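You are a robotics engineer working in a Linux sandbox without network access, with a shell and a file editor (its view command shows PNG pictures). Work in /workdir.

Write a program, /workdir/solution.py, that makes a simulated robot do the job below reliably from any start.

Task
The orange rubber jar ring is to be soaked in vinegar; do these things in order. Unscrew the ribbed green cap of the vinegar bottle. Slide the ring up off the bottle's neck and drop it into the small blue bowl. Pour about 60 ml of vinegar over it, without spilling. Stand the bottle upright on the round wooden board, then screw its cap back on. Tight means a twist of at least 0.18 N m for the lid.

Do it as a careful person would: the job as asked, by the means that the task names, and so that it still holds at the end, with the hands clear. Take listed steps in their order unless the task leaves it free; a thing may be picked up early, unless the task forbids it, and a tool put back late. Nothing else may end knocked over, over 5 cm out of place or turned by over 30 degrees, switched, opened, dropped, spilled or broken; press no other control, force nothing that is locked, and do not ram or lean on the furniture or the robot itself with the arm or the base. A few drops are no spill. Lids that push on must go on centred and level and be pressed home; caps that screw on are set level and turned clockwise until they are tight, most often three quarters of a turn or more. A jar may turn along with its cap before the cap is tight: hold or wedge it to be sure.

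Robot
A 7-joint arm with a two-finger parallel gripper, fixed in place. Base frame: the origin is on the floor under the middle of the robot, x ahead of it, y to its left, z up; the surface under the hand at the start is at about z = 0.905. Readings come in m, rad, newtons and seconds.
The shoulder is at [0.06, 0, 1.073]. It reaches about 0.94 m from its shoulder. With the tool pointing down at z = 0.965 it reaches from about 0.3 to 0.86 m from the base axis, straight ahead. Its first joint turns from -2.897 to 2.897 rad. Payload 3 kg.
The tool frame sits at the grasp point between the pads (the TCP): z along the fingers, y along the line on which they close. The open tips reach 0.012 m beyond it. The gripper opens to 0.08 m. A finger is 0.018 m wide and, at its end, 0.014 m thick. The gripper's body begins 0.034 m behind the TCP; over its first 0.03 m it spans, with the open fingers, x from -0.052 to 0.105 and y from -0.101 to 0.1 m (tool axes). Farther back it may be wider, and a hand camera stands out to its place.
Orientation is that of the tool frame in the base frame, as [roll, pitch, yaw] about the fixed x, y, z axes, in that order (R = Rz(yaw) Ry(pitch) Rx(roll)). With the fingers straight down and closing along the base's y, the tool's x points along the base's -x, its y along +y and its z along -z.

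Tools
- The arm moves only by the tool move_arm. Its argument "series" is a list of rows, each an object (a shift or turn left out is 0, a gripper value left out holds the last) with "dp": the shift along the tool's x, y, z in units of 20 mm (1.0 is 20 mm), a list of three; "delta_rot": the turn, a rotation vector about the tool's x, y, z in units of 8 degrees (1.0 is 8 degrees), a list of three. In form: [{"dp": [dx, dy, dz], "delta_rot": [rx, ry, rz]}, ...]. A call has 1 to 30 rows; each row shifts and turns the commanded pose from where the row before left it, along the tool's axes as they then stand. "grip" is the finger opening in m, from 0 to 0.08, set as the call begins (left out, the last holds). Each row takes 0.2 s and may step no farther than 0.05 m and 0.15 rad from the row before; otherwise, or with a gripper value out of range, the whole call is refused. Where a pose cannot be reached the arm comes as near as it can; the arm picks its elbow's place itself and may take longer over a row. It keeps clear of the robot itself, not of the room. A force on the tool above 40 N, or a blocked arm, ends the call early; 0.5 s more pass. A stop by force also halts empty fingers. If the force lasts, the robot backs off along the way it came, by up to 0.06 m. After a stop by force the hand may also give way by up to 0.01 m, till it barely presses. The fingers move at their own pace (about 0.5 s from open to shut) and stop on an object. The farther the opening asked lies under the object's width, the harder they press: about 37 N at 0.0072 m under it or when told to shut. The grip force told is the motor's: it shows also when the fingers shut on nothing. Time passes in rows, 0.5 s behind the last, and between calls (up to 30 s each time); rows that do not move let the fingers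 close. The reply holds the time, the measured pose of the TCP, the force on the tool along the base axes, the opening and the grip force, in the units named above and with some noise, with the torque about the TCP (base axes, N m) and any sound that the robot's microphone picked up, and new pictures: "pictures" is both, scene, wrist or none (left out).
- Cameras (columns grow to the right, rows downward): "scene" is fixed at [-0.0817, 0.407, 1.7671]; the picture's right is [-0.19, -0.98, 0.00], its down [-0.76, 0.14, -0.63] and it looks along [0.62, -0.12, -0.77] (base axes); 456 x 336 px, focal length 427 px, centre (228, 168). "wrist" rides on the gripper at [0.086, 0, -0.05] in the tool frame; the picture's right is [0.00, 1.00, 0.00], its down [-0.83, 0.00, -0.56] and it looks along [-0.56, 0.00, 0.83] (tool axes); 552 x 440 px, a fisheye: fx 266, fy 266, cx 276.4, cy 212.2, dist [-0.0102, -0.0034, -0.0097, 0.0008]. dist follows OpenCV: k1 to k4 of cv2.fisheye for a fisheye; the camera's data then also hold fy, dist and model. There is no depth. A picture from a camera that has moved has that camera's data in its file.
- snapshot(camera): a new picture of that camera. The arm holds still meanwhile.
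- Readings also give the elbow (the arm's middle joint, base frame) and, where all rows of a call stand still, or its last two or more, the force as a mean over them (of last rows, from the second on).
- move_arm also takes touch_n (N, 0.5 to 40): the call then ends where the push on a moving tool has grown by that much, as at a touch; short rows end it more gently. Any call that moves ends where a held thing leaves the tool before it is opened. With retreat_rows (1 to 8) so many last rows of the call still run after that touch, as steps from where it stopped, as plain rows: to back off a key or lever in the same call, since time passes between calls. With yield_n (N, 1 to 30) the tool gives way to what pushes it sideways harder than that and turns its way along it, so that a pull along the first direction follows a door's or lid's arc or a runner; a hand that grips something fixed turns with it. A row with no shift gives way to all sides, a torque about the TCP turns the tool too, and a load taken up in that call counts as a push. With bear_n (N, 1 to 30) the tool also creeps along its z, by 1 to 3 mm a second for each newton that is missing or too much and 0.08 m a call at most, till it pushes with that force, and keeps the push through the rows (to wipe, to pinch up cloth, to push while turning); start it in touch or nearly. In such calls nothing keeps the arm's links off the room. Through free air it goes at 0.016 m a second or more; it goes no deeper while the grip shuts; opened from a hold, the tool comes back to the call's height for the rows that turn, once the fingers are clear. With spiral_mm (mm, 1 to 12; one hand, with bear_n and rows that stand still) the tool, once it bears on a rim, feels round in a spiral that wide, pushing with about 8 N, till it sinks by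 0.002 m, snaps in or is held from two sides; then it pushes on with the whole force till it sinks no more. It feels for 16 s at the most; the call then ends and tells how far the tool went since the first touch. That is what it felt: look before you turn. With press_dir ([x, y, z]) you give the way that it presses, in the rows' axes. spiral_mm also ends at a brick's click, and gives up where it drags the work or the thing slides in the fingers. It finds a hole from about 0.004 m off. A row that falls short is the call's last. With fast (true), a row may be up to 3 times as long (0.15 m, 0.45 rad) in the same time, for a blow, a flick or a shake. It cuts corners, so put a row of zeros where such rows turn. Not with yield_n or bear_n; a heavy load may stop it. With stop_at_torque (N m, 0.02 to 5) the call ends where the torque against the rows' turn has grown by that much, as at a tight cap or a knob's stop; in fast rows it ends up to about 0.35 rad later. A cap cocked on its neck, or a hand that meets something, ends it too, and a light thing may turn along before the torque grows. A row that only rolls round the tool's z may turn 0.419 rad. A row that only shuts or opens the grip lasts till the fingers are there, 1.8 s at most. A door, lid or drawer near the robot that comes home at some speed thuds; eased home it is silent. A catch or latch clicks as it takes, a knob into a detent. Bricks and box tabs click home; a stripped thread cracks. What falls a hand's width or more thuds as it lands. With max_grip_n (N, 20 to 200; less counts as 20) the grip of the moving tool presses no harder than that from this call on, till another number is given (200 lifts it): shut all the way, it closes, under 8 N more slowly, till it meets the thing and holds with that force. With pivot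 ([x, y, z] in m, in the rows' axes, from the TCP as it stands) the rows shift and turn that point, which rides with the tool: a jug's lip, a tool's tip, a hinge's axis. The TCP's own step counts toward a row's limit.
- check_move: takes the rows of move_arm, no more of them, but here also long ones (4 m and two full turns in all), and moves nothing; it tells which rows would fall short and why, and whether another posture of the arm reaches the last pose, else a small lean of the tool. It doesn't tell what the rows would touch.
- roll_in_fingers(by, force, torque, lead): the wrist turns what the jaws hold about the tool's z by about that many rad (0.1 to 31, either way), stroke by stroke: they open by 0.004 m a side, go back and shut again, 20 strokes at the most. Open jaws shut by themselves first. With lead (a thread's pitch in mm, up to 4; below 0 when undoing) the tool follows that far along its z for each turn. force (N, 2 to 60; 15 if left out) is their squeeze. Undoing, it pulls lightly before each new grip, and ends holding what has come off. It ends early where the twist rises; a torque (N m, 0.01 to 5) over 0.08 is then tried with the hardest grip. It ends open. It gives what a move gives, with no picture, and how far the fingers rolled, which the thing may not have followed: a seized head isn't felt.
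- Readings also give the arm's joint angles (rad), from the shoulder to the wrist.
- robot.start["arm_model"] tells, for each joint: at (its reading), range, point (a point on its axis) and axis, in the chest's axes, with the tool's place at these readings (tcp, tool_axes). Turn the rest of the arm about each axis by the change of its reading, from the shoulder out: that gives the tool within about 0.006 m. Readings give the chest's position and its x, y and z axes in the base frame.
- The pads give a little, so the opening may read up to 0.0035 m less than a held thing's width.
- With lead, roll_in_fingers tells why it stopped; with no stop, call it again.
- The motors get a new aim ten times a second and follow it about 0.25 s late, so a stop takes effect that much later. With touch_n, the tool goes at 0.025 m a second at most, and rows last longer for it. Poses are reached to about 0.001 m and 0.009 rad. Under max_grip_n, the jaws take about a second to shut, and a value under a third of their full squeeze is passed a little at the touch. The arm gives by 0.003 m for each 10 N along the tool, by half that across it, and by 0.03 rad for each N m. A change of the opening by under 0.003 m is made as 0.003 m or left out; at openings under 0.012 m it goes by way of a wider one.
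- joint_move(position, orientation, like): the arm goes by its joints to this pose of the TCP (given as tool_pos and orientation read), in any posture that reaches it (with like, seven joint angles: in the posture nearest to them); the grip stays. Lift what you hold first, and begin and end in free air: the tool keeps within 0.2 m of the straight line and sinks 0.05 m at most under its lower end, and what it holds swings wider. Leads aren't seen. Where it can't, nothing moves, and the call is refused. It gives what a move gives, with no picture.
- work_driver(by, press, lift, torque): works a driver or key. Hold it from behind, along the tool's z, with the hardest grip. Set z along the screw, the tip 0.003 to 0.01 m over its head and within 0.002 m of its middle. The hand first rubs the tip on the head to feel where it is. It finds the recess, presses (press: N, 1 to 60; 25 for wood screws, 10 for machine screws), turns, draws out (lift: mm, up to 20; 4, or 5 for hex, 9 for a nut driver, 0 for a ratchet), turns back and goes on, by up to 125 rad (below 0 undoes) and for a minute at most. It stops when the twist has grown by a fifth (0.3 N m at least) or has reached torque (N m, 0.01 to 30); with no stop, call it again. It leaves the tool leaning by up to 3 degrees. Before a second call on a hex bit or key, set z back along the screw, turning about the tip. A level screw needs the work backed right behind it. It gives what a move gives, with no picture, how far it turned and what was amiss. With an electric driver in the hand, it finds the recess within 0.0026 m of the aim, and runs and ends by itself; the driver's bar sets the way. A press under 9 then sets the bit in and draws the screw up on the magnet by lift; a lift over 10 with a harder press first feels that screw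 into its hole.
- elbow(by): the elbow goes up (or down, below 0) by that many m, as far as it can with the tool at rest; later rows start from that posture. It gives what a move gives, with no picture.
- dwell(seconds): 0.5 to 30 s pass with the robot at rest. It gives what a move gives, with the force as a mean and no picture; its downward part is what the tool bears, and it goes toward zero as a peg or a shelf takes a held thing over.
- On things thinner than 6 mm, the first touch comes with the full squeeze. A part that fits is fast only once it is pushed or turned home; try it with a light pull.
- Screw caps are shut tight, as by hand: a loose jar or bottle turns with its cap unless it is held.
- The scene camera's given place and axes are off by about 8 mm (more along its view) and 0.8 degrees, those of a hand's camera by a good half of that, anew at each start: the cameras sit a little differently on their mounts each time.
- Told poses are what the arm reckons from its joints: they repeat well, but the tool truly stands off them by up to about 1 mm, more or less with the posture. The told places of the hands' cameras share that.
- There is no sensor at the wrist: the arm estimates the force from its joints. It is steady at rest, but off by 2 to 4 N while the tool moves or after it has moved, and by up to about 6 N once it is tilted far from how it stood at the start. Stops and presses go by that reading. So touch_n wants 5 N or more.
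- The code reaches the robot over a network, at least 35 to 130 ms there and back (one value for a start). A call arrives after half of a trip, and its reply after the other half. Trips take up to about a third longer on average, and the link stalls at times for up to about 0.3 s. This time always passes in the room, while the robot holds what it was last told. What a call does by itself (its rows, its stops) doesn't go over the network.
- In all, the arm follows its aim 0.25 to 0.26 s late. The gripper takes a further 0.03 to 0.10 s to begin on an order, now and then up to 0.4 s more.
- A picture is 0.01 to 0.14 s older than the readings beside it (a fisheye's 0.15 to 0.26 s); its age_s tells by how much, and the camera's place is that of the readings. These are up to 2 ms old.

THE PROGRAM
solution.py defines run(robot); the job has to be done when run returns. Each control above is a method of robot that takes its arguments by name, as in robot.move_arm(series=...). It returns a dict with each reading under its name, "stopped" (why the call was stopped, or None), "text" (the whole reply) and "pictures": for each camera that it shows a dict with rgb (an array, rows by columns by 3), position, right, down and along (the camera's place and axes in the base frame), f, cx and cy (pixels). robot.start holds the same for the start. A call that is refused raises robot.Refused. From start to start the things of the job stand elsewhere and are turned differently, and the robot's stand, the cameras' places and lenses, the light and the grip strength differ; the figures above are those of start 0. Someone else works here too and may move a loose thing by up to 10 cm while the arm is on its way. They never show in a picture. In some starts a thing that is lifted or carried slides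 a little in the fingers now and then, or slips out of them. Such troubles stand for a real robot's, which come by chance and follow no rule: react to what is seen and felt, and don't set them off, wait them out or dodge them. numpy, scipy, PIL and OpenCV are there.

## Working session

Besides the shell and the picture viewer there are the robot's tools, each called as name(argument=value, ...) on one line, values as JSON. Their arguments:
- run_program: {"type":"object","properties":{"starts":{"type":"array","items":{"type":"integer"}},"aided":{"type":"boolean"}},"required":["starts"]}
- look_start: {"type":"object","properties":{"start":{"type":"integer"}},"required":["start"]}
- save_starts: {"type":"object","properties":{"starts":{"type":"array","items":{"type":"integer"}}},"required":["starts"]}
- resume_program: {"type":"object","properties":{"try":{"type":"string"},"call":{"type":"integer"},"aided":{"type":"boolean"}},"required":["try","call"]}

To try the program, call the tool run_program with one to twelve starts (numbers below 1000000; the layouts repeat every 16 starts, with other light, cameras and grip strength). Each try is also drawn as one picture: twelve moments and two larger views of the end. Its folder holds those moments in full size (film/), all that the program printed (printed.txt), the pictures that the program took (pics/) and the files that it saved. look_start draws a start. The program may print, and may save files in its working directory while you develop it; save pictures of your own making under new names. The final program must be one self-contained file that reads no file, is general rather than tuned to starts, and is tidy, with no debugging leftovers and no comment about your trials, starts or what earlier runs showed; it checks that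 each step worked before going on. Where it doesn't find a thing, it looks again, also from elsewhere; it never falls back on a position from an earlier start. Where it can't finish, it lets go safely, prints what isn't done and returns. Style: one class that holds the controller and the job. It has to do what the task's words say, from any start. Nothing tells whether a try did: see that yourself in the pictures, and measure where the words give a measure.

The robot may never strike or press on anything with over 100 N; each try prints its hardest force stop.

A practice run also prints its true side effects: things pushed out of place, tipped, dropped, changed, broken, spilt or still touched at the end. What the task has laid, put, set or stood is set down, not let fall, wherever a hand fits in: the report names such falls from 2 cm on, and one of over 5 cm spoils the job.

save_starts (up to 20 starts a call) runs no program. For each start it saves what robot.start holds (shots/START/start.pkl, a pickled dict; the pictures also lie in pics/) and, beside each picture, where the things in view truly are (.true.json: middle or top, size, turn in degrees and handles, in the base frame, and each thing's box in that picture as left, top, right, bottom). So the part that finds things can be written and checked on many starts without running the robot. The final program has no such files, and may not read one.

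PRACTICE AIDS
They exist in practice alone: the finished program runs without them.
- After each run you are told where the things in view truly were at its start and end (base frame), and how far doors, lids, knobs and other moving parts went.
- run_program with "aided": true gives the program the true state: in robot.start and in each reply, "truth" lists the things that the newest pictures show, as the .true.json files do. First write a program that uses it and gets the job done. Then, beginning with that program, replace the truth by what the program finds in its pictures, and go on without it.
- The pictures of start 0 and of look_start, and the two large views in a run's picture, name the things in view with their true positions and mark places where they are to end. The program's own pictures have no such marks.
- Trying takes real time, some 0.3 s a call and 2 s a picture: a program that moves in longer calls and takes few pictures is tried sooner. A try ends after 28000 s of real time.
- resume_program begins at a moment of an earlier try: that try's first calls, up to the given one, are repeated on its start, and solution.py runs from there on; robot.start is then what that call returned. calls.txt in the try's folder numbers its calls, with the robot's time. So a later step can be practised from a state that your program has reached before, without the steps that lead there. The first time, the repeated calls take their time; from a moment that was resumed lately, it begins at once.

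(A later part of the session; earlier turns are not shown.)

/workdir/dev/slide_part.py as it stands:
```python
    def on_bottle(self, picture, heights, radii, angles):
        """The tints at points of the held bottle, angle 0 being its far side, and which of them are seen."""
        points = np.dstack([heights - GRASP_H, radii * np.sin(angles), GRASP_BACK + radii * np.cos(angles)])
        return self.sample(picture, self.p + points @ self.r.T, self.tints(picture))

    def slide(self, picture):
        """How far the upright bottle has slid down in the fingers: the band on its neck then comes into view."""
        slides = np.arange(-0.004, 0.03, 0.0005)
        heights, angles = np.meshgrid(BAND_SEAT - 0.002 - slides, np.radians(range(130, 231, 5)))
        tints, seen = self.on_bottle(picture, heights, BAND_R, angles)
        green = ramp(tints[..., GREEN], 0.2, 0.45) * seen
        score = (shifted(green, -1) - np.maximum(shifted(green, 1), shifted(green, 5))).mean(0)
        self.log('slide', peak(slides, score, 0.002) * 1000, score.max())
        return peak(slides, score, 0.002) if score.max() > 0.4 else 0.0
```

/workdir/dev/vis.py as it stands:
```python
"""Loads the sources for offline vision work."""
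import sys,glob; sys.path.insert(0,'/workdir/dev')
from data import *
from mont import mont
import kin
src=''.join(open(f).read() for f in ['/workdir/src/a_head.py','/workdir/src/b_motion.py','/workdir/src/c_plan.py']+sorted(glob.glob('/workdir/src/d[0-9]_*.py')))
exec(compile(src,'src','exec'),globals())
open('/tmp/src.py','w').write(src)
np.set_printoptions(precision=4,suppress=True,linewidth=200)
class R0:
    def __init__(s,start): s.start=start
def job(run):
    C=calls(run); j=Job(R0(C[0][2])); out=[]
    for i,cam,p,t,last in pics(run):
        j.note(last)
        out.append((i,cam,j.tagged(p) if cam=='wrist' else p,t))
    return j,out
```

```bash
cd /workdir; cat src/e_job.py
```

```text
    # ------------------------------------------------------------------ coming to things

    def come_to(self, name, paths_at, meant, lead=()):
        """Goes to the best of the paths at a thing and looks at it there; follows the thing if it has been moved.

        The look is taken after the path's poses named in lead. Gives the path's index and the picture.
        """
        for _ in range(4):
            place = self.place[name]
            paths = paths_at(place)
            index = self.travel(paths, meant)
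            if index is None:
                raise RuntimeError(f'there is no way to get at the {name}')
            self.go(*(paths[index][k] for k in lead))
            picture = self.look()
            seen = self.see(name, picture)
            if seen and apart(self.place[name], place) < MOVED:
                return index, picture
            if lead:
                self.go(paths[index][0])
            if not seen:
                self.shunned.append(self.r)
                self.search(name)
        raise RuntimeError(f'the {name} does not stay where it was seen')

    def check_still(self, name):
        """Looks once more that a thing is where it was, and gives the picture."""
        place, picture = self.place[name], self.look()
        if not self.see(name, picture) or apart(self.place[name], place) > MOVED:
            raise RuntimeError(f'the {name} is no longer where it was')
        return picture

    def close_in(self, name, peek, *poses):
        """Goes from the peek through poses where the bottle hides a thing; goes back to look if it seems moved."""
        self.go(*poses, step=0.03)
        if self.seems_moved(name):
            self.go(*poses[-2::-1], peek, step=0.03)
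            self.check_still(name)
            self.go(*poses, step=0.03)

    def side_headings(self, place, sides=(1, -1)):
        return self.bearing(place) + np.radians([side * angle for side in sides for angle in range(20, 121, 10)])

    def put_down(self):
        """Sets what the hand holds on a free place of the table and draws the hand away."""
        name = self.held
        if name == 'cap':
            tilt, roll, height = *self.lean[:2], cap_hold(self.lean[0])
        else:
            tilt, roll, height = (90 * DEG, 0.0, GRASP_H) if name == 'bottle' else (0.0, 0.0, self.ring_at[2] + RING_R)
        for place in self.free_places():
            paths = [[(place + UP * (height + rise), attitude(heading, tilt, roll)) for rise in (0.07, 0.012, 0.0)]
                     for heading in np.radians(range(-180, 180, 15))]
            index = self.travel(paths, ('table',))
            if index is not None:
                break
        else:
            raise RuntimeError(f'there is no free place for the {name}')
        self.sink_to(paths[index][1])
        self.lower(0.045)
        self.log('put down', self.p - paths[index][2][0])
        self.shift(0.001 * UP)
        self.held = None
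        self.mark(name, self.p)
        self.withdraw()

    def withdraw(self):
        """Opens the fingers and draws them back and up."""
        self.grip(min(0.08, self.width + 0.008))
        self.grip(0.08)
        self.shift(-0.015 * self.r[:, 2])
        self.shift(0.05 * UP - 0.04 * at(self.r[:, 2], 0.0), step=0.025)

    # ------------------------------------------------------------------ the cap

    def cap_paths(self, seat, lean, sense):
        """Ways to a cap whose lower edge is at seat: a swing above it to see it from three sides, the way down, and
        a stroke about its axis, counter-clockwise for sense 1. On the table (sense 0) there is no stroke."""
        tilt, roll, stroke = lean
        centre = seat + UP * cap_hold(tilt)
        swing = sense * stroke or 80 * DEG
        paths = []
        for middle in self.bearing(seat) + np.radians(range(-40, 41, 5) if tilt and sense else range(-180, 180, 15)):
            headings = middle + swing * np.linspace(-0.5, 0.5, 9)
            rs = [attitude(heading, tilt, roll) for heading in headings]
            hovers = [(centre + 0.06 * UP - 0.05 * np.sin(tilt) * way(heading), r) for heading, r in zip(headings, rs)]
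            paths.append(hovers[::-2] + [(centre + 0.03 * UP, rs[0])] + [(centre, r) for r in rs[:9 if sense else 1]])
        return paths

    def choose_lean(self, sense):
        """The most upright way of holding the cap (tilt, roll, stroke) that the arm has room for at the bottle."""
        costs = []
        for lean in np.radians(LEANS):
            ranked = self.rate(self.cap_paths(self.place['bottle'] + UP * CAP_SEAT, lean, sense), ('bottle',))
            costs.append(ranked[0][0] if ranked else np.inf)
            if costs[-1] < 1.25:
                break
        if not np.isfinite(min(costs)):
            raise RuntimeError('the top of the bottle is out of reach')
        return np.radians(LEANS[int(np.argmin(costs))])

    def aim_at(self, name, sense):
        """Fixes the axis of the cap or the neck and comes close over it. Gives the pose that holds the cap there."""
        def paths_at(place):
            return self.cap_paths(place + UP * (CAP_SEAT if name == 'bottle' else 0.0), self.lean, sense)

        index, picture = self.come_to(name, paths_at, (name, 'table'))
        path, pictures, places = paths_at(self.place[name])[index], [picture], [self.place[name]]
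        for hovers in (path[1:3], path[3:5]):
            self.go(*hovers)
            pictures.append(self.check_still(name))
            places.append(self.place[name])
        self.place[name] = np.median(places, axis=0)
        self.fix_axis(name, pictures)
        path = paths_at(self.place[name])[index]
        self.go_exactly(path[5])
        return path[6]

    def pinch_cap(self, pose):
        self.go_exactly(pose)
        self.swung = 0.0
        if abs(self.grip(0.0) - 2 * CAP_R) > 0.004:
            raise RuntimeError('the fingers missed the cap')

    def take_cap(self, name, sense):
        """Pinches the cap, which is on the bottle or stands by itself, for turning it in this sense."""
        self.grip(0.08)
        self.lean = self.choose_lean(sense)
        self.pinch_cap(self.aim_at(name, sense if name == 'bottle' else 0))

    def press(self, newtons, angle=0.0):
        """Turns the hand about the bottle's axis, and moves it so as to stay on that axis and press this hard."""
        p, r = self.aim
        move = at(0.5 * (self.place['bottle'] - self.p), (self.reply['ft_force'][2] - newtons) / STIFFNESS)
        self.go((p + move, turn(UP * angle) @ r), swing=0.1)

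    def unload(self):
        self.go((self.p, self.aim[1]))

    def regrip(self, sense, rise):
        """Lets go of the cap, swings back by a stroke and pinches the cap anew, so much over its tight height."""
        tilt, _, stroke = self.lean
        self.unload()
        self.grip(0.06)
        self.place['bottle'] = at(self.p, self.place['bottle'][2])
        hold, r, pictures = UP * (CAP_SEAT + cap_hold(tilt) + rise), self.aim[1], []
        for share in (0.0, 0.5, 1.0):
            self.go((self.place['bottle'] + hold, turn(-sense * UP * stroke * share) @ r))
            pictures.append(self.look())
        self.fix_axis('bottle', pictures)
        self.pinch_cap((self.place['bottle'] + hold, self.aim[1]))

    def twist(self, sense, newtons, enough):
        """Turns the pinched cap under a press, stroke by stroke, until enough(angle, rise, twists felt) holds.

        The press makes the bottle's foot grip what it stands on. Gives the cap's rise and the twists.
        """
        stroke = self.lean[2]
        part = stroke / np.ceil(stroke / (35 * DEG))
        rise, twists = 0.0, []
        while not enough(len(twists) * part, rise, twists):
            if self.swung > stroke - part / 2:
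                self.regrip(sense, 0.001 if newtons == HARD else THREAD_RISE)
            for _ in range(8):
                if abs(self.reply['ft_force'][2] - newtons) > 3:
                    self.press(newtons)
            height = self.p[2]
            self.press(newtons, sense * part)
            self.swung += part
            rise += self.p[2] - height
            twists.append(-sense * np.dot(self.reply['torque'], self.r[:, 2]) / self.r[2, 2])
            self.log('twist', len(twists) * part / DEG, 'rise', rise * 1000, twists[-1], (self.p - self.place['bottle'])[:2] * 1000)
        return rise, twists

    def unscrew(self):
        self.take_cap('bottle', 1)
        self.twist(1, HARD, lambda angle, rise, _: angle > (130 if rise > 0.0009 else 395) * DEG)
        self.twist(1, GENTLE, lambda angle, *_: angle > 260 * DEG)
        self.unload()
        self.mark('bottle', self.p)
        self.held, self.marks = 'cap', ('ring', 'band')
        self.shift(0.03 * UP, step=0.006)
        aside = 0.015 * self.r[:, 1]
        self.shift(aside)
        picture = self.look()
        stayed, came = (self.shows('ring', picture, self.place['bottle'] + UP * RING_SEAT + shift)
                        for shift in (0.0, 0.027 * UP + aside))
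        self.log('lift test', stayed, came)
        if came > stayed:
            self.held, self.marks = None, ('cap', 'ring')
            self.shift(-aside)
            raise RuntimeError('the bottle turned with its cap')
        self.shift(0.03 * UP - 0.04 * way(self.bearing(self.p)))

    def probe_paths(self, place):
        """Ways to a look straight down at the cap, and from there with one fingertip to just over its middle."""
        rs = [attitude(heading, 0.0) for heading in np.radians(range(-180, 180, 15))]
        offsets = ([-0.086, 0, -0.1], [0, 0.047, -0.06], [0, 0.047, -0.038])
        return [[(place + r @ offset, r) for offset in offsets] for r in rs]

    def roll_over(self, headings):
        """Pinches the cap with the hand leaning one way and sets it down leaning the other. Gives the heading taken."""
        stations = ((44, 0.08), (44, 0.017), (44, 0.04), (6, 0.04), (-32, 0.04), (-32, 0.028), (-32, 0.08))
        paths = [[(self.place['cap'] + UP * height, attitude(heading, tilt * DEG)) for tilt, height in stations]
                 for heading in headings]
        index = self.travel(paths, ('cap', 'table'))
        if index is None:
            raise RuntimeError('there is no way to roll the cap over')
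        _, grasp, *swing, low, away = paths[index]
        self.sink_to(grasp)
        self.pinch_cap(grasp)
        self.go(*swing, step=0.01)
        self.go(low, step=0.0015, touch_n=6)
        self.log('rolled')
        self.grip(2 * CAP_R + 0.005)
        self.go(away, step=0.01)
        return headings[index]

    def right_cap(self):
        """Rolls the cap over, a quarter turn at a time, until a fingertip set on it meets its top."""
        rolled = None
        for _ in range(8):
            self.grip(0.08)
            index, picture = self.come_to('cap', self.probe_paths, ('cap', 'table'))
            axis = self.lying_axis(picture)
            if axis is not None:
                rolled = self.roll_over([way_round for way_round in (axis, axis + np.pi)
                                         if rolled is None or np.cos(way_round - rolled) >= 0])
                continue
            _, above, near = self.probe_paths(self.place['cap'])[index]
            self.go(above)
            self.go_exactly(near)
            upright = self.lower(0.017)
            self.log('probed', upright, (self.p - near[0]) * 1000)
            self.go(above)
            if upright:
                return
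            rolled = self.roll_over(np.radians(range(-180, 180, 15)))
        raise RuntimeError('the cap does not come to stand')

    def seek_cap(self):
        """Finds a cap that has left the fingers: on the neck, or else on the table, where it is set upright."""
        if self.shows('cap', self.look(), self.place['bottle'] + UP * (CAP_SEAT + 0.01)) >= 1:
            self.marks = ('cap',)
            del self.place['cap']
        else:
            self.right_cap()
        self.fallen.remove('cap')

    def uncap(self):
        if 'cap' in self.fallen:
            self.seek_cap()
        if 'cap' in self.marks:
            self.unscrew()
        if self.held == 'cap':
            self.put_down()
        if not self.see('cap', self.look()):
            self.fallen.add('cap')
            raise RuntimeError('the cap is not where it was set down')

    def seat_cap(self):
        """Lowers the held cap over the neck. Where it meets the lip instead, it tries close by in a widening spiral."""
        centre, r = self.aim_at('bottle', -1)
        self.go((centre + 0.022 * UP, r))
        for k in range(36):
            self.go_exactly((at(centre + 0.0006 * np.sqrt(k) * way(2.4 * k), self.aim[0][2]), r))
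            self.lower(self.aim[0][2] - centre[2] + 0.006)
            self.log('touched', k, (self.p - centre) * 1000)
            if self.p[2] < centre[2] + 0.009:
                self.held, self.marks, self.swung = None, ('cap',), 0.0
                self.place['bottle'] = at(self.p, self.place['bottle'][2])
                del self.place['cap']
                return
            self.shift(0.003 * UP)
        raise RuntimeError('the cap does not go over the neck')

    def recap(self):
        if 'cap' in self.fallen:
            self.seek_cap()
        if 'cap' in self.marks:
            self.take_cap('bottle', -1)
        else:
            if self.held != 'cap':
                self.take_cap('cap', -1)
                self.held = 'cap'
                self.shift(0.07 * UP, step=0.02)
            self.seat_cap()

        def tight(twists):
            """Whether the last twists felt are well above those of the free thread."""
            return len(twists) >= 6 and np.mean(twists[-3:]) > np.mean(free + twists[:3]) + 0.14

        first_rise, free = self.twist(-1, GENTLE, lambda angle, *_: angle > 95 * DEG)
        rise, twists = self.twist(-1, HARD, lambda angle, _, felt: angle > (295 if tight(felt) else 595) * DEG)
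        self.unload()
        self.place['bottle'] = at(self.p, self.place['bottle'][2])
        self.withdraw()
        self.log('tight', tight(twists), first_rise * 1000, rise * 1000)
        if not tight(twists) and first_rise + rise > -THREAD_RISE / 2:
            raise RuntimeError('the cap neither sank nor grew tight')

    # ------------------------------------------------------------------ the ring

    def slide_paths(self, place):
        """Ways of the hand, on its side and nearly level, down beside the neck, in to the ring's wall, and up.

        The last bit in goes upward: pinched at its own height, the tilted ring would wedge on the bottle's shoulder.
        """
        rs = [attitude(self.bearing(place) + side * DEG, 76 * DEG, roll * DEG)
              for side in range(-120, 121, 15) for roll in (90, -90)]
        stations = ((0.02, 0.13), (0.02, 0.085), (0.02, 0.0), (0.001, 0.0), (-0.002, 0.0075), (0.001, 0.02),
                    (0.001, 0.1))
        return [[(place + UP * (RING_SEAT + rise) - r @ BY_FACES - back * r[:, 2], r) for back, rise in stations]
                for r in rs]

    def pinch_ring(self, ring_at, *poses):
        """Shuts the fingers on the ring's wall and lifts it through these poses."""
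        self.marks = ('band',)
        if not LEAST_WIDTH['ring'] < self.grip(0.0) < 0.013:
            self.fallen.add('ring')
            raise RuntimeError('the fingers missed the ring')
        self.held, self.ring_at = 'ring', ring_at
        self.go(*poses, step=0.01)

    def fetch_ring(self):
        """Slides the ring up off the neck, or picks it up from where it has fallen."""
        self.grip(0.026)
        index, picture = self.come_to('bottle', self.slide_paths, ('bottle',))
        if 'ring' in self.fallen and self.shows('ring', picture, self.place['bottle'] + UP * RING_SEAT) < 0.7:
            self.pick_ring()
            return
        self.sink_to(self.slide_paths(self.place['bottle'])[index][1])
        self.check_still('bottle')
        beside, under, grasp, *lift = self.slide_paths(self.place['bottle'])[index][2:]
        self.sink_to(beside)
        self.go_exactly(beside)
        self.go(under, grasp, step=0.004)
        self.pinch_ring(BY_FACES, *lift)

    def pick_ring(self):
        def paths_at(place):
            rs = [attitude(heading, 0.0) for heading in np.radians(range(-180, 180, 15))]
            return [[(place + UP * (0.0015 + rise) - r @ BY_EDGES, r) for rise in (0.13, 0.012, 0.0)] for r in rs]

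        self.search('ring')
        index, _ = self.come_to('ring', paths_at, ('table',))
        hover, low, _ = paths_at(self.place['ring'])[index]
        self.sink_to(low)
        self.lower(0.02)
        self.shift(0.0015 * UP)
        self.pinch_ring(BY_EDGES, hover)

    def drop_paths(self, place):
        """Ways to a look down into the bowl, and from there to where the held ring hangs inside its rim."""
        tilt = 45 * DEG * (self.ring_at[1] == 0)
        rs = [attitude(heading * DEG, tilt, roll * DEG) for heading in range(-180, 180, 15) for roll in (90, -90)]
        return [[(place + UP * height - r @ self.ring_at, r) for height in (0.2, 0.11, 0.055)] for r in rs]

    def drop_ring(self):
        index, _ = self.come_to('bowl', self.drop_paths, ('bowl',))
        self.go(self.drop_paths(self.place['bowl'])[index][1], step=0.025)
        self.check_still('bowl')
        hover, above, low = self.drop_paths(self.place['bowl'])[index]
        self.sink_to(low)
        self.held, self.place['ring'] = None, self.place['bowl']
        self.fallen.add('ring')
        self.grip(0.026)
        self.go(above, hover, step=0.02)

    def ring_in_bowl(self):
        _, picture = self.come_to('bowl', self.drop_paths, ('bowl',))
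        return self.spot('ring', [picture], self.place['bowl'] + 0.01 * UP, 0.025)[1] >= 1

    def move_ring(self):
        if self.held != 'ring':
            if 'ring' in self.fallen and self.ring_in_bowl():
                return
            self.fetch_ring()
        self.drop_ring()
        if not self.ring_in_bowl():
            raise RuntimeError('the ring is not in the bowl')

    # ------------------------------------------------------------------ the bottle

    def side_paths(self, place, sides=(1, -1)):
        """Ways of the level hand down along the bottle, in to its axis, and up again."""
        stations = ((0.03, 0.31), (0.015, 0.26), (0.015, 0.205), (0.015, GRASP_H), (GRASP_BACK, GRASP_H),
                    (GRASP_BACK, GRASP_H + 0.1))
        return [[(place + UP * rise - back * way(heading), attitude(heading, 90 * DEG)) for back, rise in stations]
                for heading in self.side_headings(place, sides)]

    def peek(self, place, heading, sense):
        """Two poses beside a place: the held bottle upright, and tipped so that the camera sees past it."""
        hand = at(place + 0.132 * sense * way(heading + 90 * DEG) - 0.11 * way(heading), self.table + 0.2)
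        return [(hand, attitude(heading, 90 * DEG, sense * tip * DEG)) for tip in (0, 30)]

    def pour_paths(self, place):
        """Rolls that tip the held bottle's mouth over the bowl, in either sense and from every side."""
        paths = []
        for sense, heading in itertools.product((1, -1), self.side_headings(place)):
            hand = at(place + 0.132 * sense * way(heading + 90 * DEG) - GRASP_BACK * way(heading), self.table + 0.125)
            paths.append(self.peek(place, heading, sense) + [
                (hand + UP * rise, attitude(heading, 90 * DEG, sense * tip))
                for tip, rise in ((35 * DEG, 0.04), (READY_TIP, 0.0), (80 * DEG, 0.0), (LAST_TIP, 0.0))])
        return paths

    def stand_paths(self, place):
        """Ways to set the held bottle down on the board and draw the hand away."""
        paths = []
        for sense, heading in itertools.product((1, -1), self.side_headings(place)):
            hand, r = place + UP * (BOARD_H + GRASP_H) - GRASP_BACK * way(heading), attitude(heading, 90 * DEG)
            stations = ((0.0, 0.07), (0.0, 0.032), (0.0, 0.0), (0.055, 0.05), (0.055, 0.18))
            paths.append(self.peek(place, heading, sense)
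                         + [(hand + UP * rise - back * way(heading), r) for back, rise in stations])
        return paths

    def grasp_side(self):
        """The side (1 or -1) from which the hand holds the bottle best all the way: taking, pouring and standing."""
        costs = {1: 0.0, -1: 0.0}
        for paths, meant, self.held in ((self.pour_paths(self.place['bowl']), ('bowl',), 'bottle'),
                                        (self.stand_paths(self.place['board']), ('board', 'table'), 'bottle'),
                                        (self.side_paths(self.place['bottle']), ('bottle',), None)):
            ranked = self.rate(paths, meant)
            for side in costs:
                costs[side] += min([cost for cost, _, q, _ in ranked if side * q[4] > 0.5], default=100.0)
        return min(costs, key=costs.get)

    def take_bottle(self):
        """Brings the open fingers down on either side of the bottle, looking as they go, and lifts it."""
        sides = (self.grasp_side(),)
        self.grip(0.08)
        index, _ = self.come_to('bottle', lambda place: self.side_paths(place, sides), ('bottle',))
        for station in (1, 2):
            self.sink_to(self.side_paths(self.place['bottle'], sides)[index][station])
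            self.check_still('bottle')
        beside, grasp = self.side_paths(self.place['bottle'], sides)[index][3:5]
        self.sink_to(beside)
        self.go_exactly(grasp)
        if abs(self.grip(0.0) - 2 * BOTTLE_R) > 0.005:
            raise RuntimeError('the fingers missed the bottle')
        if self.tip is None:
            self.full = self.amount_in_bottle(self.look())
        self.held = 'bottle'
        self.shift(0.08 * UP, step=0.016)

    def measure(self, picture, upright):
        """How many ml have been poured, by this picture of the bowl and a look at the bottle held upright.

        The middle one of several measures counts: the bowl's tint (twice, as the steadiest), the edge of the pool,
        the fall of the level in the bottle (too much if it has slid in the fingers), and what the last tilt leaves.
        """
        self.go(upright)
        if self.tip is None:
            self.dry_tint, self.tip = self.floor_tint(picture), running_tip(self.full or LEVELS[2, -1]) - 0.75 * DEG
            return 0.0
        by_tint = np.interp(self.dry_tint - self.floor_tint(picture), FILLS[3], FILLS[0])
        amounts = [by_tint, by_tint, self.amount_by_edge(picture)]
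        if self.full:
            left = self.amount_in_bottle(self.look())
            amounts += [left and self.full - left, max(0.0, self.full - kept_at(self.tip))]
        self.log('measured', self.tip / DEG, 'tint edge level tilt', *amounts[1:])
        return median_low(amount for amount in amounts if amount is not None)

    def run_out(self, tip, ready, further):
        """Tips the bottle till the wrist, which sticks a little, reads this tilt; lets it run out and tips it back."""
        hand, r = ready
        sense = np.sign(unturn(r.T @ further[1])[2])
        for extra in np.radians([-6, 0.1, 0.25, 0.4, 0.55]):
            self.go((hand, r @ turn([0, 0, sense * (tip + extra - READY_TIP)])))
            self.log('nudged', tip / DEG, extra / DEG, np.arccos(self.r[2, 0]) / DEG)
            if np.arccos(self.r[2, 0]) > tip - 0.15 * DEG:
                break
        self.note(self.robot.dwell(seconds=9))
        self.tip = np.arccos(self.r[2, 0])
        self.log('tipped', tip / DEG, self.tip / DEG)
        self.go(ready)

    def pour(self):
        """Tips the bottle farther each time and lets it run out to its lip, and measures in between."""
        if self.held != 'bottle':
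            self.take_bottle()
        index, picture = self.come_to('bowl', self.pour_paths, ('bowl',), lead=(1,))
        for _ in range(8):
            upright, peek, near, ready, further, _ = self.pour_paths(self.place['bowl'])[index]
            amount = self.measure(picture, upright)
            if amount > WANTED_ML - 6:
                print(f'The bowl holds about {amount:.0f} ml.')
                return
            self.go(peek)
            self.close_in('bowl', peek, near, ready)
            self.run_out(running_tip(kept_at(self.tip) - 0.85 * (WANTED_ML - amount)), ready, further)
            self.go(near, peek, step=0.03)
            picture = self.check_still('bowl')
        raise RuntimeError('too little vinegar comes')

    def stand_bottle(self):
        if self.held != 'bottle':
            self.take_bottle()
        index, _ = self.come_to('board', self.stand_paths, ('board', 'table'), lead=(1,))
        upright, peek, above, low, _, _, away = self.stand_paths(self.place['board'])[index]
        self.close_in('board', peek, upright, above, low)
        if not self.lower(0.04, 8):
            raise RuntimeError('the bottle did not meet the board')
        self.log('stood', self.p - low[0])
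        self.held, self.place['bottle'] = None, self.place['board'] + UP * BOARD_H
        self.withdraw()
        self.go(away)
        self.check_standing()

    def check_standing(self):
        picture = self.look()
        self.see('board', picture)
        if not self.see('bottle', picture):
            self.search('bottle')
        if apart(self.place['bottle'], self.place['board']) > BOARD_R - BOTTLE_R:
            raise RuntimeError('the bottle is not well on the board')

    def leave(self):
        self.check_standing()
        self.shift(0.04 * UP - 0.06 * way(self.bearing(self.p)))

    # ------------------------------------------------------------------ the job

    def recover(self):
        """Brings the hand into free air after a step went wrong, with what it still holds and the bottle upright."""
        self.note(self.robot.dwell(seconds=0.5))
        if self.held == 'bottle':
            heading = np.arctan2(self.r[1, 2], self.r[0, 2])
            self.go((at(self.p, max(self.p[2], self.table + 0.2)), attitude(heading, 90 * DEG)))
        elif self.held:
            self.shift(0.04 * UP)
        else:
            self.unload()
            if self.width > LEAST_WIDTH['cap'] and self.reply['grasp_force'] > 15:
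                self.lower(0.07, step=0.002)
            self.withdraw()

    def let_go(self):
        """Leaves the hand empty and clear of things."""
        self.recover()
        if self.held:
            self.put_down()

    def attempt(self, step, tries):
        """Does a step, and takes it up again where it goes wrong. Tells whether it got done."""
        self.shunned = []
        for k in range(tries):
            try:
                if k:
                    self.recover()
                step()
                return True
            except (RuntimeError, ValueError, self.robot.Refused) as trouble:
                print(f'Trouble: {trouble}.')
                self.aim = (self.p, self.r)
                self.shunned.append(self.r)
        return False

    def work(self):
        steps = [('find the things', self.survey),
                 ('unscrew the cap', self.uncap),
                 ('slide the ring off the neck and drop it into the bowl', self.move_ring),
                 ('pour 60 ml of vinegar over the ring', self.pour),
                 ('stand the bottle on the board', self.stand_bottle),
                 ('screw the cap back on', self.recap),
                 ('leave the capped bottle standing on the board', self.leave)]
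        for k, (_, step) in enumerate(steps):
            if not self.attempt(step, 6):
                self.attempt(self.let_go, 2)
                print('Not done: ' + '; '.join(words for words, _ in steps[k:]) + '.')
                return
        print('The job is done.')
```

```bash
cd /workdir/dev; cat t_check.py; cat replay.py; ls ../ | head -50; ls /workdir/tries 2>/dev/null | tail -15
```

```text
from replay import *
tiles=[]
for pre in sys.argv[1:]:
  for d in sorted(glob.glob(f'/workdir/runs/{pre}*')):
    j,ms=rebuilt(d); before,after=pour_looks(ms); out=[]
    def level(k,corr):
        j.p,j.r,j.width=ms[k]['hand']; s=j.slide(ms[k]) if corr else 0
        j.p=j.p-s*j.r[:,0]; return j.amount_in_bottle(ms[k]) or 0,s,L['level'][1]
    full=level(before,0)
    peeks=[k for k in range(before,after[-1]) if abs(ms[k]['hand'][1][2,0]-0.866)<0.02]
    def bowl(k):
        p,r,_=ms[k]['hand']; side=r[:,0]*[1,1,0]; side/=np.linalg.norm(side)
        j.place={'bowl':at(p+0.132*side+0.11*r[:,2],j.table)}; assert j.see('bowl',ms[k]); return j.floor_tint(ms[k]),j.amount_by_edge(ms[k])
    dry=bowl(peeks[0])[0]
    for k in after:
        t,e=bowl(k-1); a,s,sc=level(k,1); raw=level(k,0)[0]
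        out.append('[tint %.0f edge %s level %.0f (raw %.0f slide %.0f s%.2f)]'%(np.interp(dry-t,FILLS[3],FILLS[0]),e and round(e),full[0]-a,full[0]-raw,s*1000,sc))
    text='%s full %.0f s%.2f %s'%(os.path.basename(d),full[0],full[2],' '.join(out))
    print(text,'|',open(d+'/printed.txt').read().split('about ')[-1][:5])
    im=Image.fromarray(np.hstack([ms[before]['rgb'][100:,140:412],ms[after[-1]]['rgb'][100:,140:412],ms[after[-1]-1]['rgb'][100:]])); ImageDraw.Draw(im).text((4,4),os.path.basename(d),fill=(255,255,0))
    tiles.append(np.array(im.resize((877,272))))
if len(tiles)%2: tiles.append(tiles[0]*0)
Image.fromarray(np.vstack([np.hstack(tiles[k:k+2]) for k in range(0,len(tiles),2)])).save('/tmp/m.png')
"""Jobs rebuilt from the saved pictures of unaided tries."""
from vis import *
import json,os,textwrap
from PIL import Image, ImageDraw
exec(textwrap.dedent(open('/workdir/dev/slide_part.py').read())); Job.on_bottle=on_bottle; Job.slide=slide
L={}; Job.log=lambda s,tag,*a:L.__setitem__(tag,a)
start=calls('044_start124')[0][2]
def load(f):
    m=json.load(open(f[:-4]+'.json')); m['rgb']=np.array(Image.open(f).convert('RGB')); m['file']=os.path.basename(f)
    A=np.array([m['right'],m['down'],m['along']]); T=np.array([[0,1,0],[-0.829,0,-0.559],[-0.559,0,0.829]])
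    r=turn(unturn(A.T@T)); m['hand']=(np.array(m['position'])-r@[0.086,0,-0.05],r,0.08); return m
def rebuilt(d):
    ms=[load(f) for f in sorted(glob.glob(d+'/pics/*_wrist.png'))]
    j=Job(R0(start)); n=next(k for k,m in enumerate(ms) if k>2 and m['hand'][0][2]<1.25)
    j.tints(ms[1]); key=os.path.basename(d); f='/tmp/cal_'+key+'.pkl'
    if not os.path.exists(f):
        j.calibrate(ms[:n], j.shoulder+0.6*way(j.bearing(ms[1]['hand'][0]))); pickle.dump((j.mount,j.table),open(f,'wb'))
    j.mount,j.table=pickle.load(open(f,'rb'))
    return j,ms
def pour_looks(ms):
    ps=[m['hand'] for m in ms]
    lev=[k for k,(p,r,_) in enumerate(ps) if r[2,0]>0.99 and (abs(p[2]-1.02)<0.006 or (abs(p[2]-1.105)<0.005 and abs(ps[k-1][1][2,0]-0.866)<0.02))]
    after=[k for k in lev if ps[k][0][2]>1.05]; before=[k for k in lev if k<after[0]][-1]
    for m in ms[before:after[-1]+1]: m['hand']=(*m['hand'][:2],0.064)
    return before,after
__pycache__
dev
old
pics
runs
shots
solution.py
src
src_026
src_032
src_045
start0
```

View /tmp/m.png

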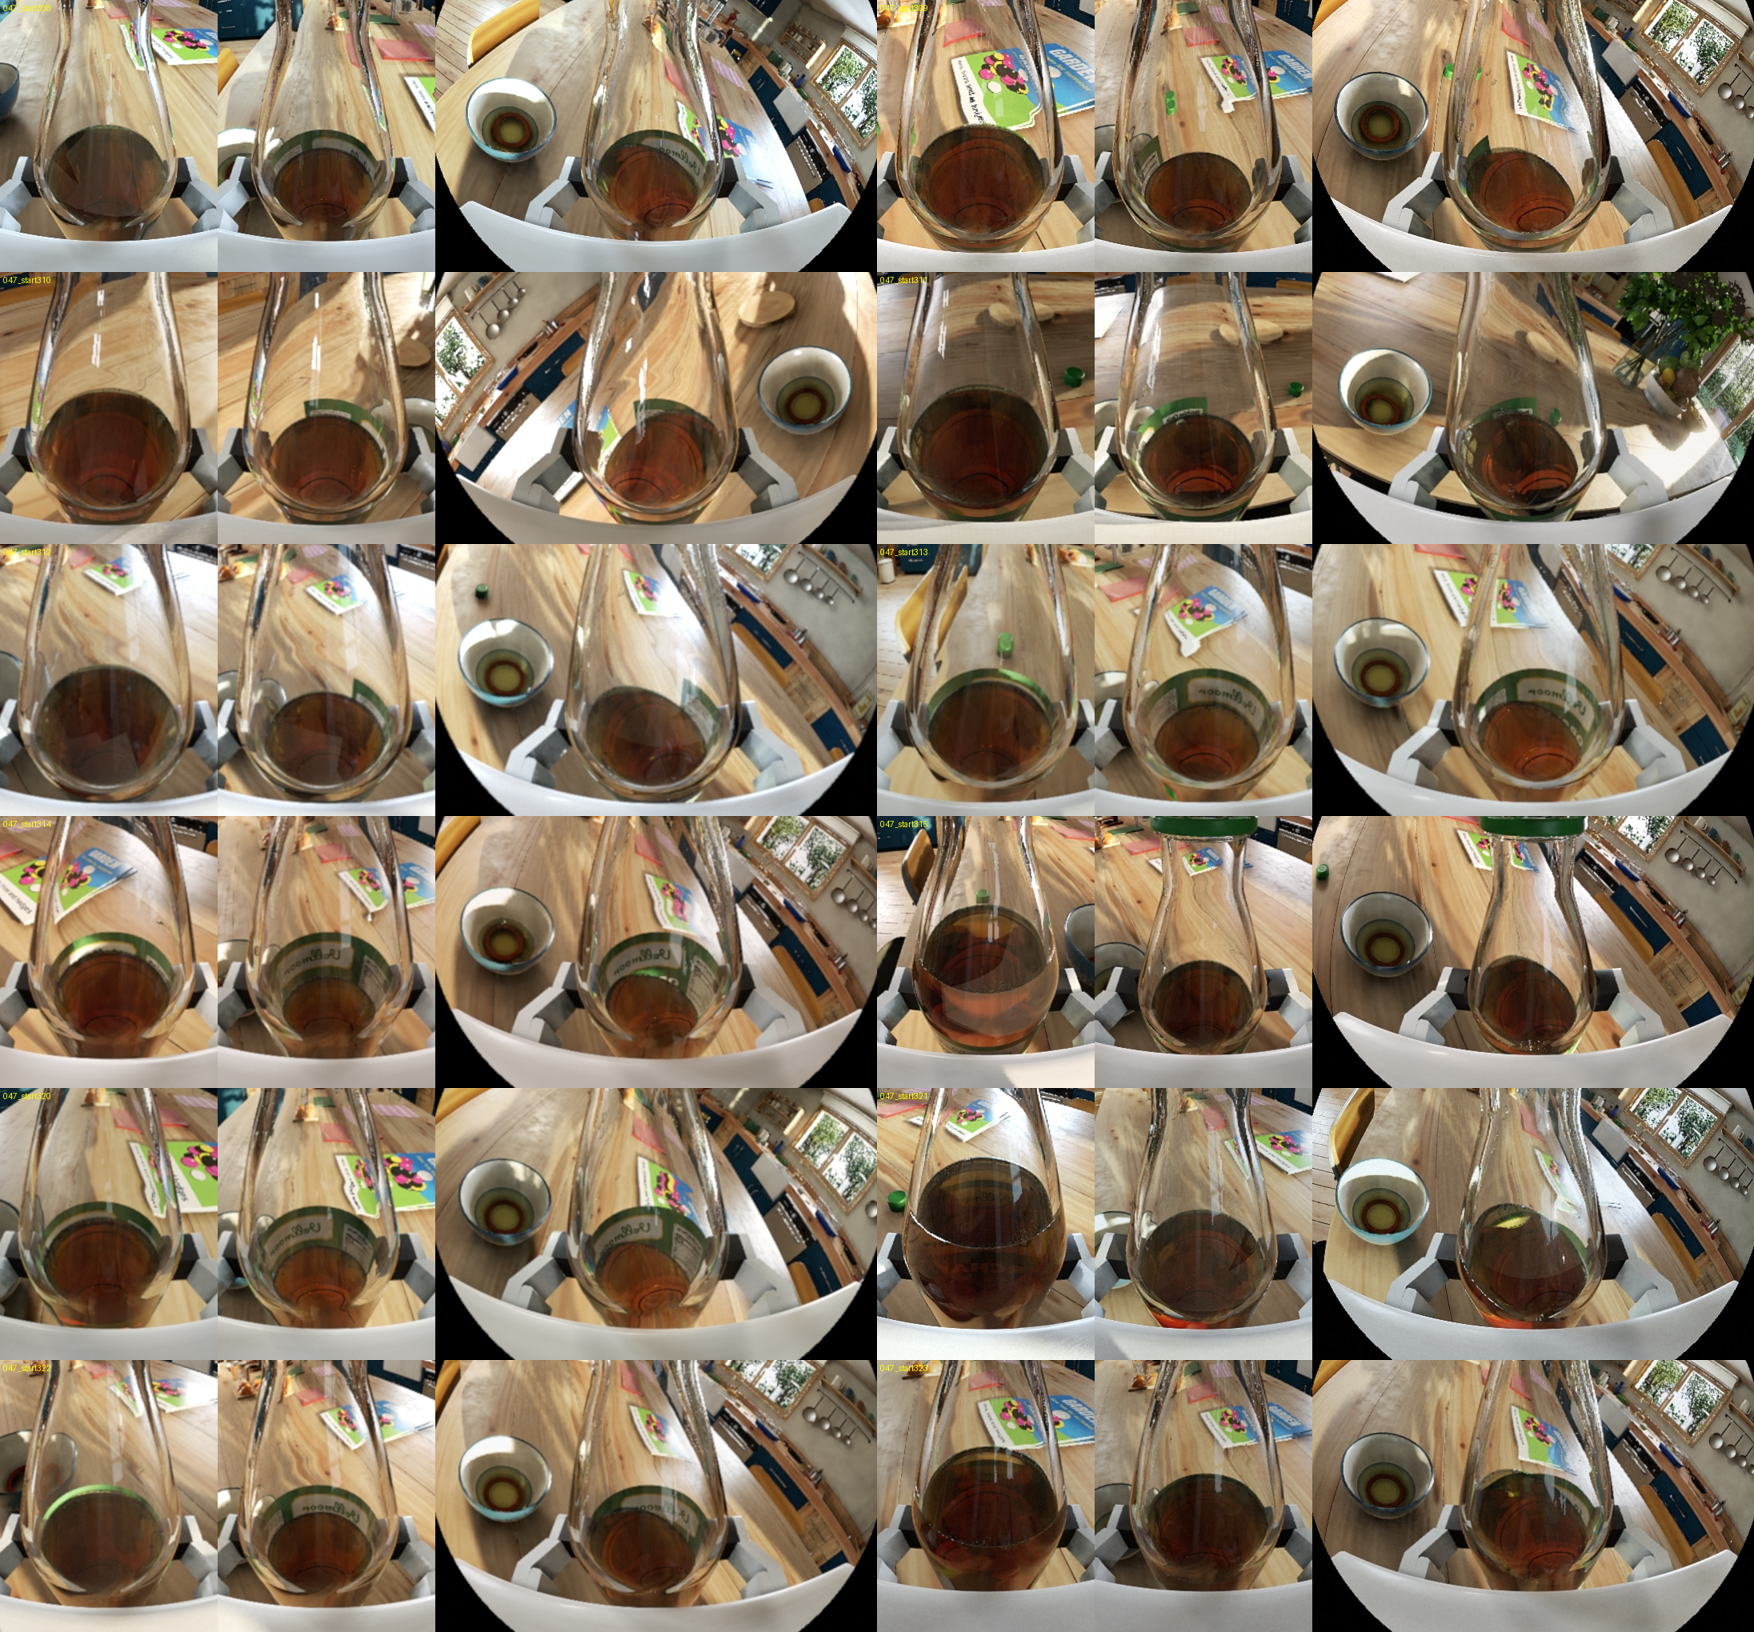

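```bash
cd /workdir; grep -n "def floor_tint" -A32 solution.py; grep -n "def amount_by_edge" -A36 solution.py; grep -n "def amount_in_bottle" -A40 solution.py; grep -n "FILLS =" -B3 -A12 solution.py;  grep -n "LEVELS =" -B3 -A12 solution.py; grep -n "def running_tip" -B1 -A16 solution.py
```

```text
752:    def floor_tint(self, picture):
753-        """How blue the bowl's floor looks where the ring does not lie on it."""
754-        floor = level_grid(self.place['bowl'] + 0.013 * UP, 0.02, 0.001)
755-        tints, seen = self.in_sight(picture, floor, self.tints(picture))
756-        seen &= cv2.dilate(np.uint8(tints[..., GREEN] < -0.1), np.ones((5, 5))) == 0
757-        if seen.sum() < 50:
758-            raise RuntimeError('the floor of the bowl does not show')
759-        return np.median(tints[seen, BLUE])
760-
761-    def amount_by_edge(self, picture):
762-        """How many ml the edge of the vinegar in the bowl tells, or None where no clear edge shows beyond the ring."""
763-        amounts = np.arange(26, 141)
764-        radii, heights = (np.interp(amounts, FILLS[0], row)[:, None, None] for row in FILLS[1:3])
765-        (inner, seen), (outer, _) = (
766-            self.in_sight(picture, self.place['bowl'] + UP * heights + OUTWARD * (radii + side), self.tints(picture))
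767-            for side in (-0.0012, 0.0012))
768-        score = (np.tanh((outer - inner)[..., LIGHT] / 0.25) * seen).sum(1) / (seen.sum(1) + 10)
769-        return peak(amounts, score, 12) if score.max() > 0.5 and amounts[score.argmax()] > 32 else None
770-
771-    def amount_in_bottle(self, picture):
772-        """How many ml the upright bottle in the hand holds, by the dark edge of the vinegar on its far wall.
773-
774-        The middle of that wall is left out, for there the light comes through under the surface.
775-        """
776-        levels = np.arange(0.06, 0.19, 0.0005)
777-        heights, angles = np.meshgrid(levels, np.radians([*range(-50, -29, 2), *range(30, 51, 2)]))
778-        radii = np.interp(heights, LEVELS[0], LEVELS[1])
779-        wall = np.dstack([heights - GRASP_H, radii * np.sin(angles), GRASP_BACK + radii * np.cos(angles)])
780-        tints, _ = self.sample(picture, self.p + wall @ self.r.T, self.tints(picture))
781-        blue = tints[..., LIGHT] + tints[..., BLUE]
782-        drop = np.tanh(np.maximum(shifted(blue, 3) - shifted(blue, -3), 0) / 0.4)
783-        dark = np.mean([ramp(shifted(blue, -k), -0.2, -0.6) for k in range(3, 30, 3)], axis=0)
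784-        no_label = ramp(shifted(tints[..., GREEN], -5), 0.3, 0.15)
761:    def amount_by_edge(self, picture):
762-        """How many ml the edge of the vinegar in the bowl tells, or None where no clear edge shows beyond the ring."""
763-        amounts = np.arange(26, 141)
764-        radii, heights = (np.interp(amounts, FILLS[0], row)[:, None, None] for row in FILLS[1:3])
765-        (inner, seen), (outer, _) = (
766-            self.in_sight(picture, self.place['bowl'] + UP * heights + OUTWARD * (radii + side), self.tints(picture))
767-            for side in (-0.0012, 0.0012))
768-        score = (np.tanh((outer - inner)[..., LIGHT] / 0.25) * seen).sum(1) / (seen.sum(1) + 10)
769-        return peak(amounts, score, 12) if score.max() > 0.5 and amounts[score.argmax()] > 32 else None
770-
771-    def amount_in_bottle(self, picture):
772-        """How many ml the upright bottle in the hand holds, by the dark edge of the vinegar on its far wall.
773-
774-        The middle of that wall is left out, for there the light comes through under the surface.
775-        """
776-        levels = np.arange(0.06, 0.19, 0.0005)
777-        heights, angles = np.meshgrid(levels, np.radians([*range(-50, -29, 2), *range(30, 51, 2)]))
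778-        radii = np.interp(heights, LEVELS[0], LEVELS[1])
779-        wall = np.dstack([heights - GRASP_H, radii * np.sin(angles), GRASP_BACK + radii * np.cos(angles)])
780-        tints, _ = self.sample(picture, self.p + wall @ self.r.T, self.tints(picture))
781-        blue = tints[..., LIGHT] + tints[..., BLUE]
782-        drop = np.tanh(np.maximum(shifted(blue, 3) - shifted(blue, -3), 0) / 0.4)
783-        dark = np.mean([ramp(shifted(blue, -k), -0.2, -0.6) for k in range(3, 30, 3)], axis=0)
784-        no_label = ramp(shifted(tints[..., GREEN], -5), 0.3, 0.15)
785-        score = (drop * dark * no_label).mean(0)
786-        return np.interp(peak(levels, score, 0.003), LEVELS[0], LEVELS[2]) if score.max() > 0.3 else None
787-
788-    def overlook(self, middle, views):
789-        """Pictures from high over a place, for each (tilt, side) of the views that can be reached."""
790-        hover, bearing = at(middle, self.table + 0.36), self.bearing(middle)
791-        return [self.look() for tilt, side in views
792-                if self.travel([[(hover, attitude(bearing + side * DEG, tilt * DEG, np.pi))]]) is not None]
793-
794-    def search(self, name):
795-        """Looks for a thing with both cameras, first round its last place and then farther and from elsewhere."""
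796-        last = self.place.get(name, at(self.shoulder + 0.6 * way(self.bearing(self.p)), self.table))
797-        nearest = np.clip(apart(last, self.shoulder) - 0.05, 0.45, 0.68)
771:    def amount_in_bottle(self, picture):
772-        """How many ml the upright bottle in the hand holds, by the dark edge of the vinegar on its far wall.
773-
774-        The middle of that wall is left out, for there the light comes through under the surface.
775-        """
776-        levels = np.arange(0.06, 0.19, 0.0005)
777-        heights, angles = np.meshgrid(levels, np.radians([*range(-50, -29, 2), *range(30, 51, 2)]))
778-        radii = np.interp(heights, LEVELS[0], LEVELS[1])
779-        wall = np.dstack([heights - GRASP_H, radii * np.sin(angles), GRASP_BACK + radii * np.cos(angles)])
780-        tints, _ = self.sample(picture, self.p + wall @ self.r.T, self.tints(picture))
781-        blue = tints[..., LIGHT] + tints[..., BLUE]
782-        drop = np.tanh(np.maximum(shifted(blue, 3) - shifted(blue, -3), 0) / 0.4)
783-        dark = np.mean([ramp(shifted(blue, -k), -0.2, -0.6) for k in range(3, 30, 3)], axis=0)
784-        no_label = ramp(shifted(tints[..., GREEN], -5), 0.3, 0.15)
785-        score = (drop * dark * no_label).mean(0)
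786-        return np.interp(peak(levels, score, 0.003), LEVELS[0], LEVELS[2]) if score.max() > 0.3 else None
787-
788-    def overlook(self, middle, views):
789-        """Pictures from high over a place, for each (tilt, side) of the views that can be reached."""
790-        hover, bearing = at(middle, self.table + 0.36), self.bearing(middle)
791-        return [self.look() for tilt, side in views
792-                if self.travel([[(hover, attitude(bearing + side * DEG, tilt * DEG, np.pi))]]) is not None]
793-
794-    def search(self, name):
795-        """Looks for a thing with both cameras, first round its last place and then farther and from elsewhere."""
796-        last = self.place.get(name, at(self.shoulder + 0.6 * way(self.bearing(self.p)), self.table))
797-        nearest = np.clip(apart(last, self.shoulder) - 0.05, 0.45, 0.68)
798-        for distance, offset, reach in ((nearest, 0.0, 0.15), (0.52, 0.0, 0.45), (0.52, -0.5, 0.45), (0.52, 0.5, 0.45)):
799-            middle = self.shoulder + distance * way(self.bearing(last) + offset)
800-            if self.held == 'bottle':
801-                poses = [(at(middle, self.table + 0.3), attitude(self.bearing(middle) + side * DEG, 90 * DEG))
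802-                         for side in (-90, -45, 0, 45, 90)]
803-                pictures = [self.look() for pose in poses if self.travel([[pose]]) is not None]
804-            else:
805-                pictures = self.overlook(middle, [(0, 90), (0, 0), (0, -90)])
806-            pictures.append(self.robot.snapshot(camera='scene')['pictures']['scene'])
807-            place, score = max((self.spot(name, [picture], last, reach) for picture in pictures), key=lambda x: x[1])
808-            if score >= 1:
809-                self.mark(name, place)
810-                return
811-        raise RuntimeError(f'the {name} is not to be seen')
32-LEVELS[3] *= DEG
33-
34-# Vinegar in the bowl: its amount in ml, the radius and height of its edge, and how much it yellows the bowl's floor.
35:FILLS = np.array([(0, 0.0, 0.009, 0.0), (3, 0.026, 0.012, 0.06), (15, 0.0345, 0.0166, 0.19),
36-                  (35, 0.0404, 0.0212, 0.305), (58, 0.0441, 0.0255, 0.42), (74, 0.0464, 0.0281, 0.5),
37-                  (98, 0.049, 0.0315, 0.59), (141, 0.0518, 0.0371, 0.75)]).T
38-
39-# The hand as spheres in the tool frame: x, y, z, radius.
40-FINGER_SPHERES = [(0, y, z, 0.012) for y in (-0.047, 0.047) for z in (0.0, -0.02)]
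41-HAND_SPHERES = [(0, y, -0.068, 0.035) for y in (-0.068, -0.025, 0.025, 0.068)] + [
42-    (0.045, 0, -0.07, 0.033), (0.083, 0, -0.062, 0.027), (0, 0, -0.13, 0.055), (0, 0, -0.19, 0.055),
43-    (0, 0, -0.25, 0.055)]
44-
45-# Round parts: the tint that shows them, the slope of a faint edge, and whether the tint rises outward at each radius.
46-GREEN, BLUE, LIGHT = 0, 1, 2
47-CIRCLES = {
26-BOARD_R, BOARD_H = 0.075, 0.014
27-
28-# Vinegar in the bottle: its level, the inner radius there, its amount in ml, and the tilt at which it begins to run.
29:LEVELS = np.array([(0.025, 0.0305, 63, 95.0), (0.06, 0.0305, 165, 90.3), (0.1, 0.0305, 282, 85.1),
30-                   (0.13, 0.0305, 369, 80.8), (0.14, 0.028, 395, 79.4), (0.15, 0.0255, 417, 77.7),
31-                   (0.16, 0.0224, 435, 75.9), (0.17, 0.0193, 449, 74.1), (0.19, 0.013, 466, 70.7)]).T
32-LEVELS[3] *= DEG
33-
34-# Vinegar in the bowl: its amount in ml, the radius and height of its edge, and how much it yellows the bowl's floor.
35-FILLS = np.array([(0, 0.0, 0.009, 0.0), (3, 0.026, 0.012, 0.06), (15, 0.0345, 0.0166, 0.19),
36-                  (35, 0.0404, 0.0212, 0.305), (58, 0.0441, 0.0255, 0.42), (74, 0.0464, 0.0281, 0.5),
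37-                  (98, 0.049, 0.0315, 0.59), (141, 0.0518, 0.0371, 0.75)]).T
38-
39-# The hand as spheres in the tool frame: x, y, z, radius.
40-FINGER_SPHERES = [(0, y, z, 0.012) for y in (-0.047, 0.047) for z in (0.0, -0.02)]
41-HAND_SPHERES = [(0, y, -0.068, 0.035) for y in (-0.068, -0.025, 0.025, 0.068)] + [
96-
97:def running_tip(amount):
98-    """The tilt at which a bottle that holds so many ml begins to run."""
99-    return np.interp(amount, LEVELS[2], LEVELS[3])
100-
101-
102-def kept_at(tip):
103-    """How many ml stay in a bottle that is left to run at this tilt."""
104-    return np.interp(-tip, -LEVELS[3], LEVELS[2])
105-
106-
107-def roll_pitch_yaw(matrix):
108-    """Angles about the fixed axes, well defined also for a level tool."""
109-    yaw = np.arctan2(matrix[1, 0], matrix[0, 0]) if np.hypot(matrix[0, 0], matrix[1, 0]) > 1e-6 else 0.0
110-    rest = turn([0, 0, -yaw]) @ matrix
111-    return [float(np.arctan2(-rest[1, 2], rest[1, 1])), float(np.arctan2(-rest[2, 0], rest[0, 0])), float(yaw)]
112-
113-
```

```bash
cd /workdir; cat runs/047_start314/printed.txt; ls runs/047_start314; grep -n "dwell" runs/047_start314/calls.txt | cut -c1-200; cat dev/slide_part.py
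```

```text
The bowl holds about 58 ml.
The job is done.
calls.txt
film
film.png
pics
printed.txt
solution.py
204:204 266.4 s dwell
215:215 288.9 s dwell
226:226 311.1 s dwell
    def on_bottle(self, picture, heights, radii, angles):
        """The tints at points of the held bottle, angle 0 being its far side, and which of them are seen."""
        points = np.dstack([heights - GRASP_H, radii * np.sin(angles), GRASP_BACK + radii * np.cos(angles)])
        return self.sample(picture, self.p + points @ self.r.T, self.tints(picture))

    def slide(self, picture):
        """How far the upright bottle has slid down in the fingers: the band on its neck then comes into view."""
        slides = np.arange(-0.004, 0.03, 0.0005)
        heights, angles = np.meshgrid(BAND_SEAT - 0.002 - slides, np.radians(range(130, 231, 5)))
        tints, seen = self.on_bottle(picture, heights, BAND_R, angles)
        green = ramp(tints[..., GREEN], 0.2, 0.45) * seen
        score = (shifted(green, -1) - np.maximum(shifted(green, 1), shifted(green, 5))).mean(0)
        self.log('slide', peak(slides, score, 0.002) * 1000, score.max())
        return peak(slides, score, 0.002) if score.max() > 0.4 else 0.0
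```

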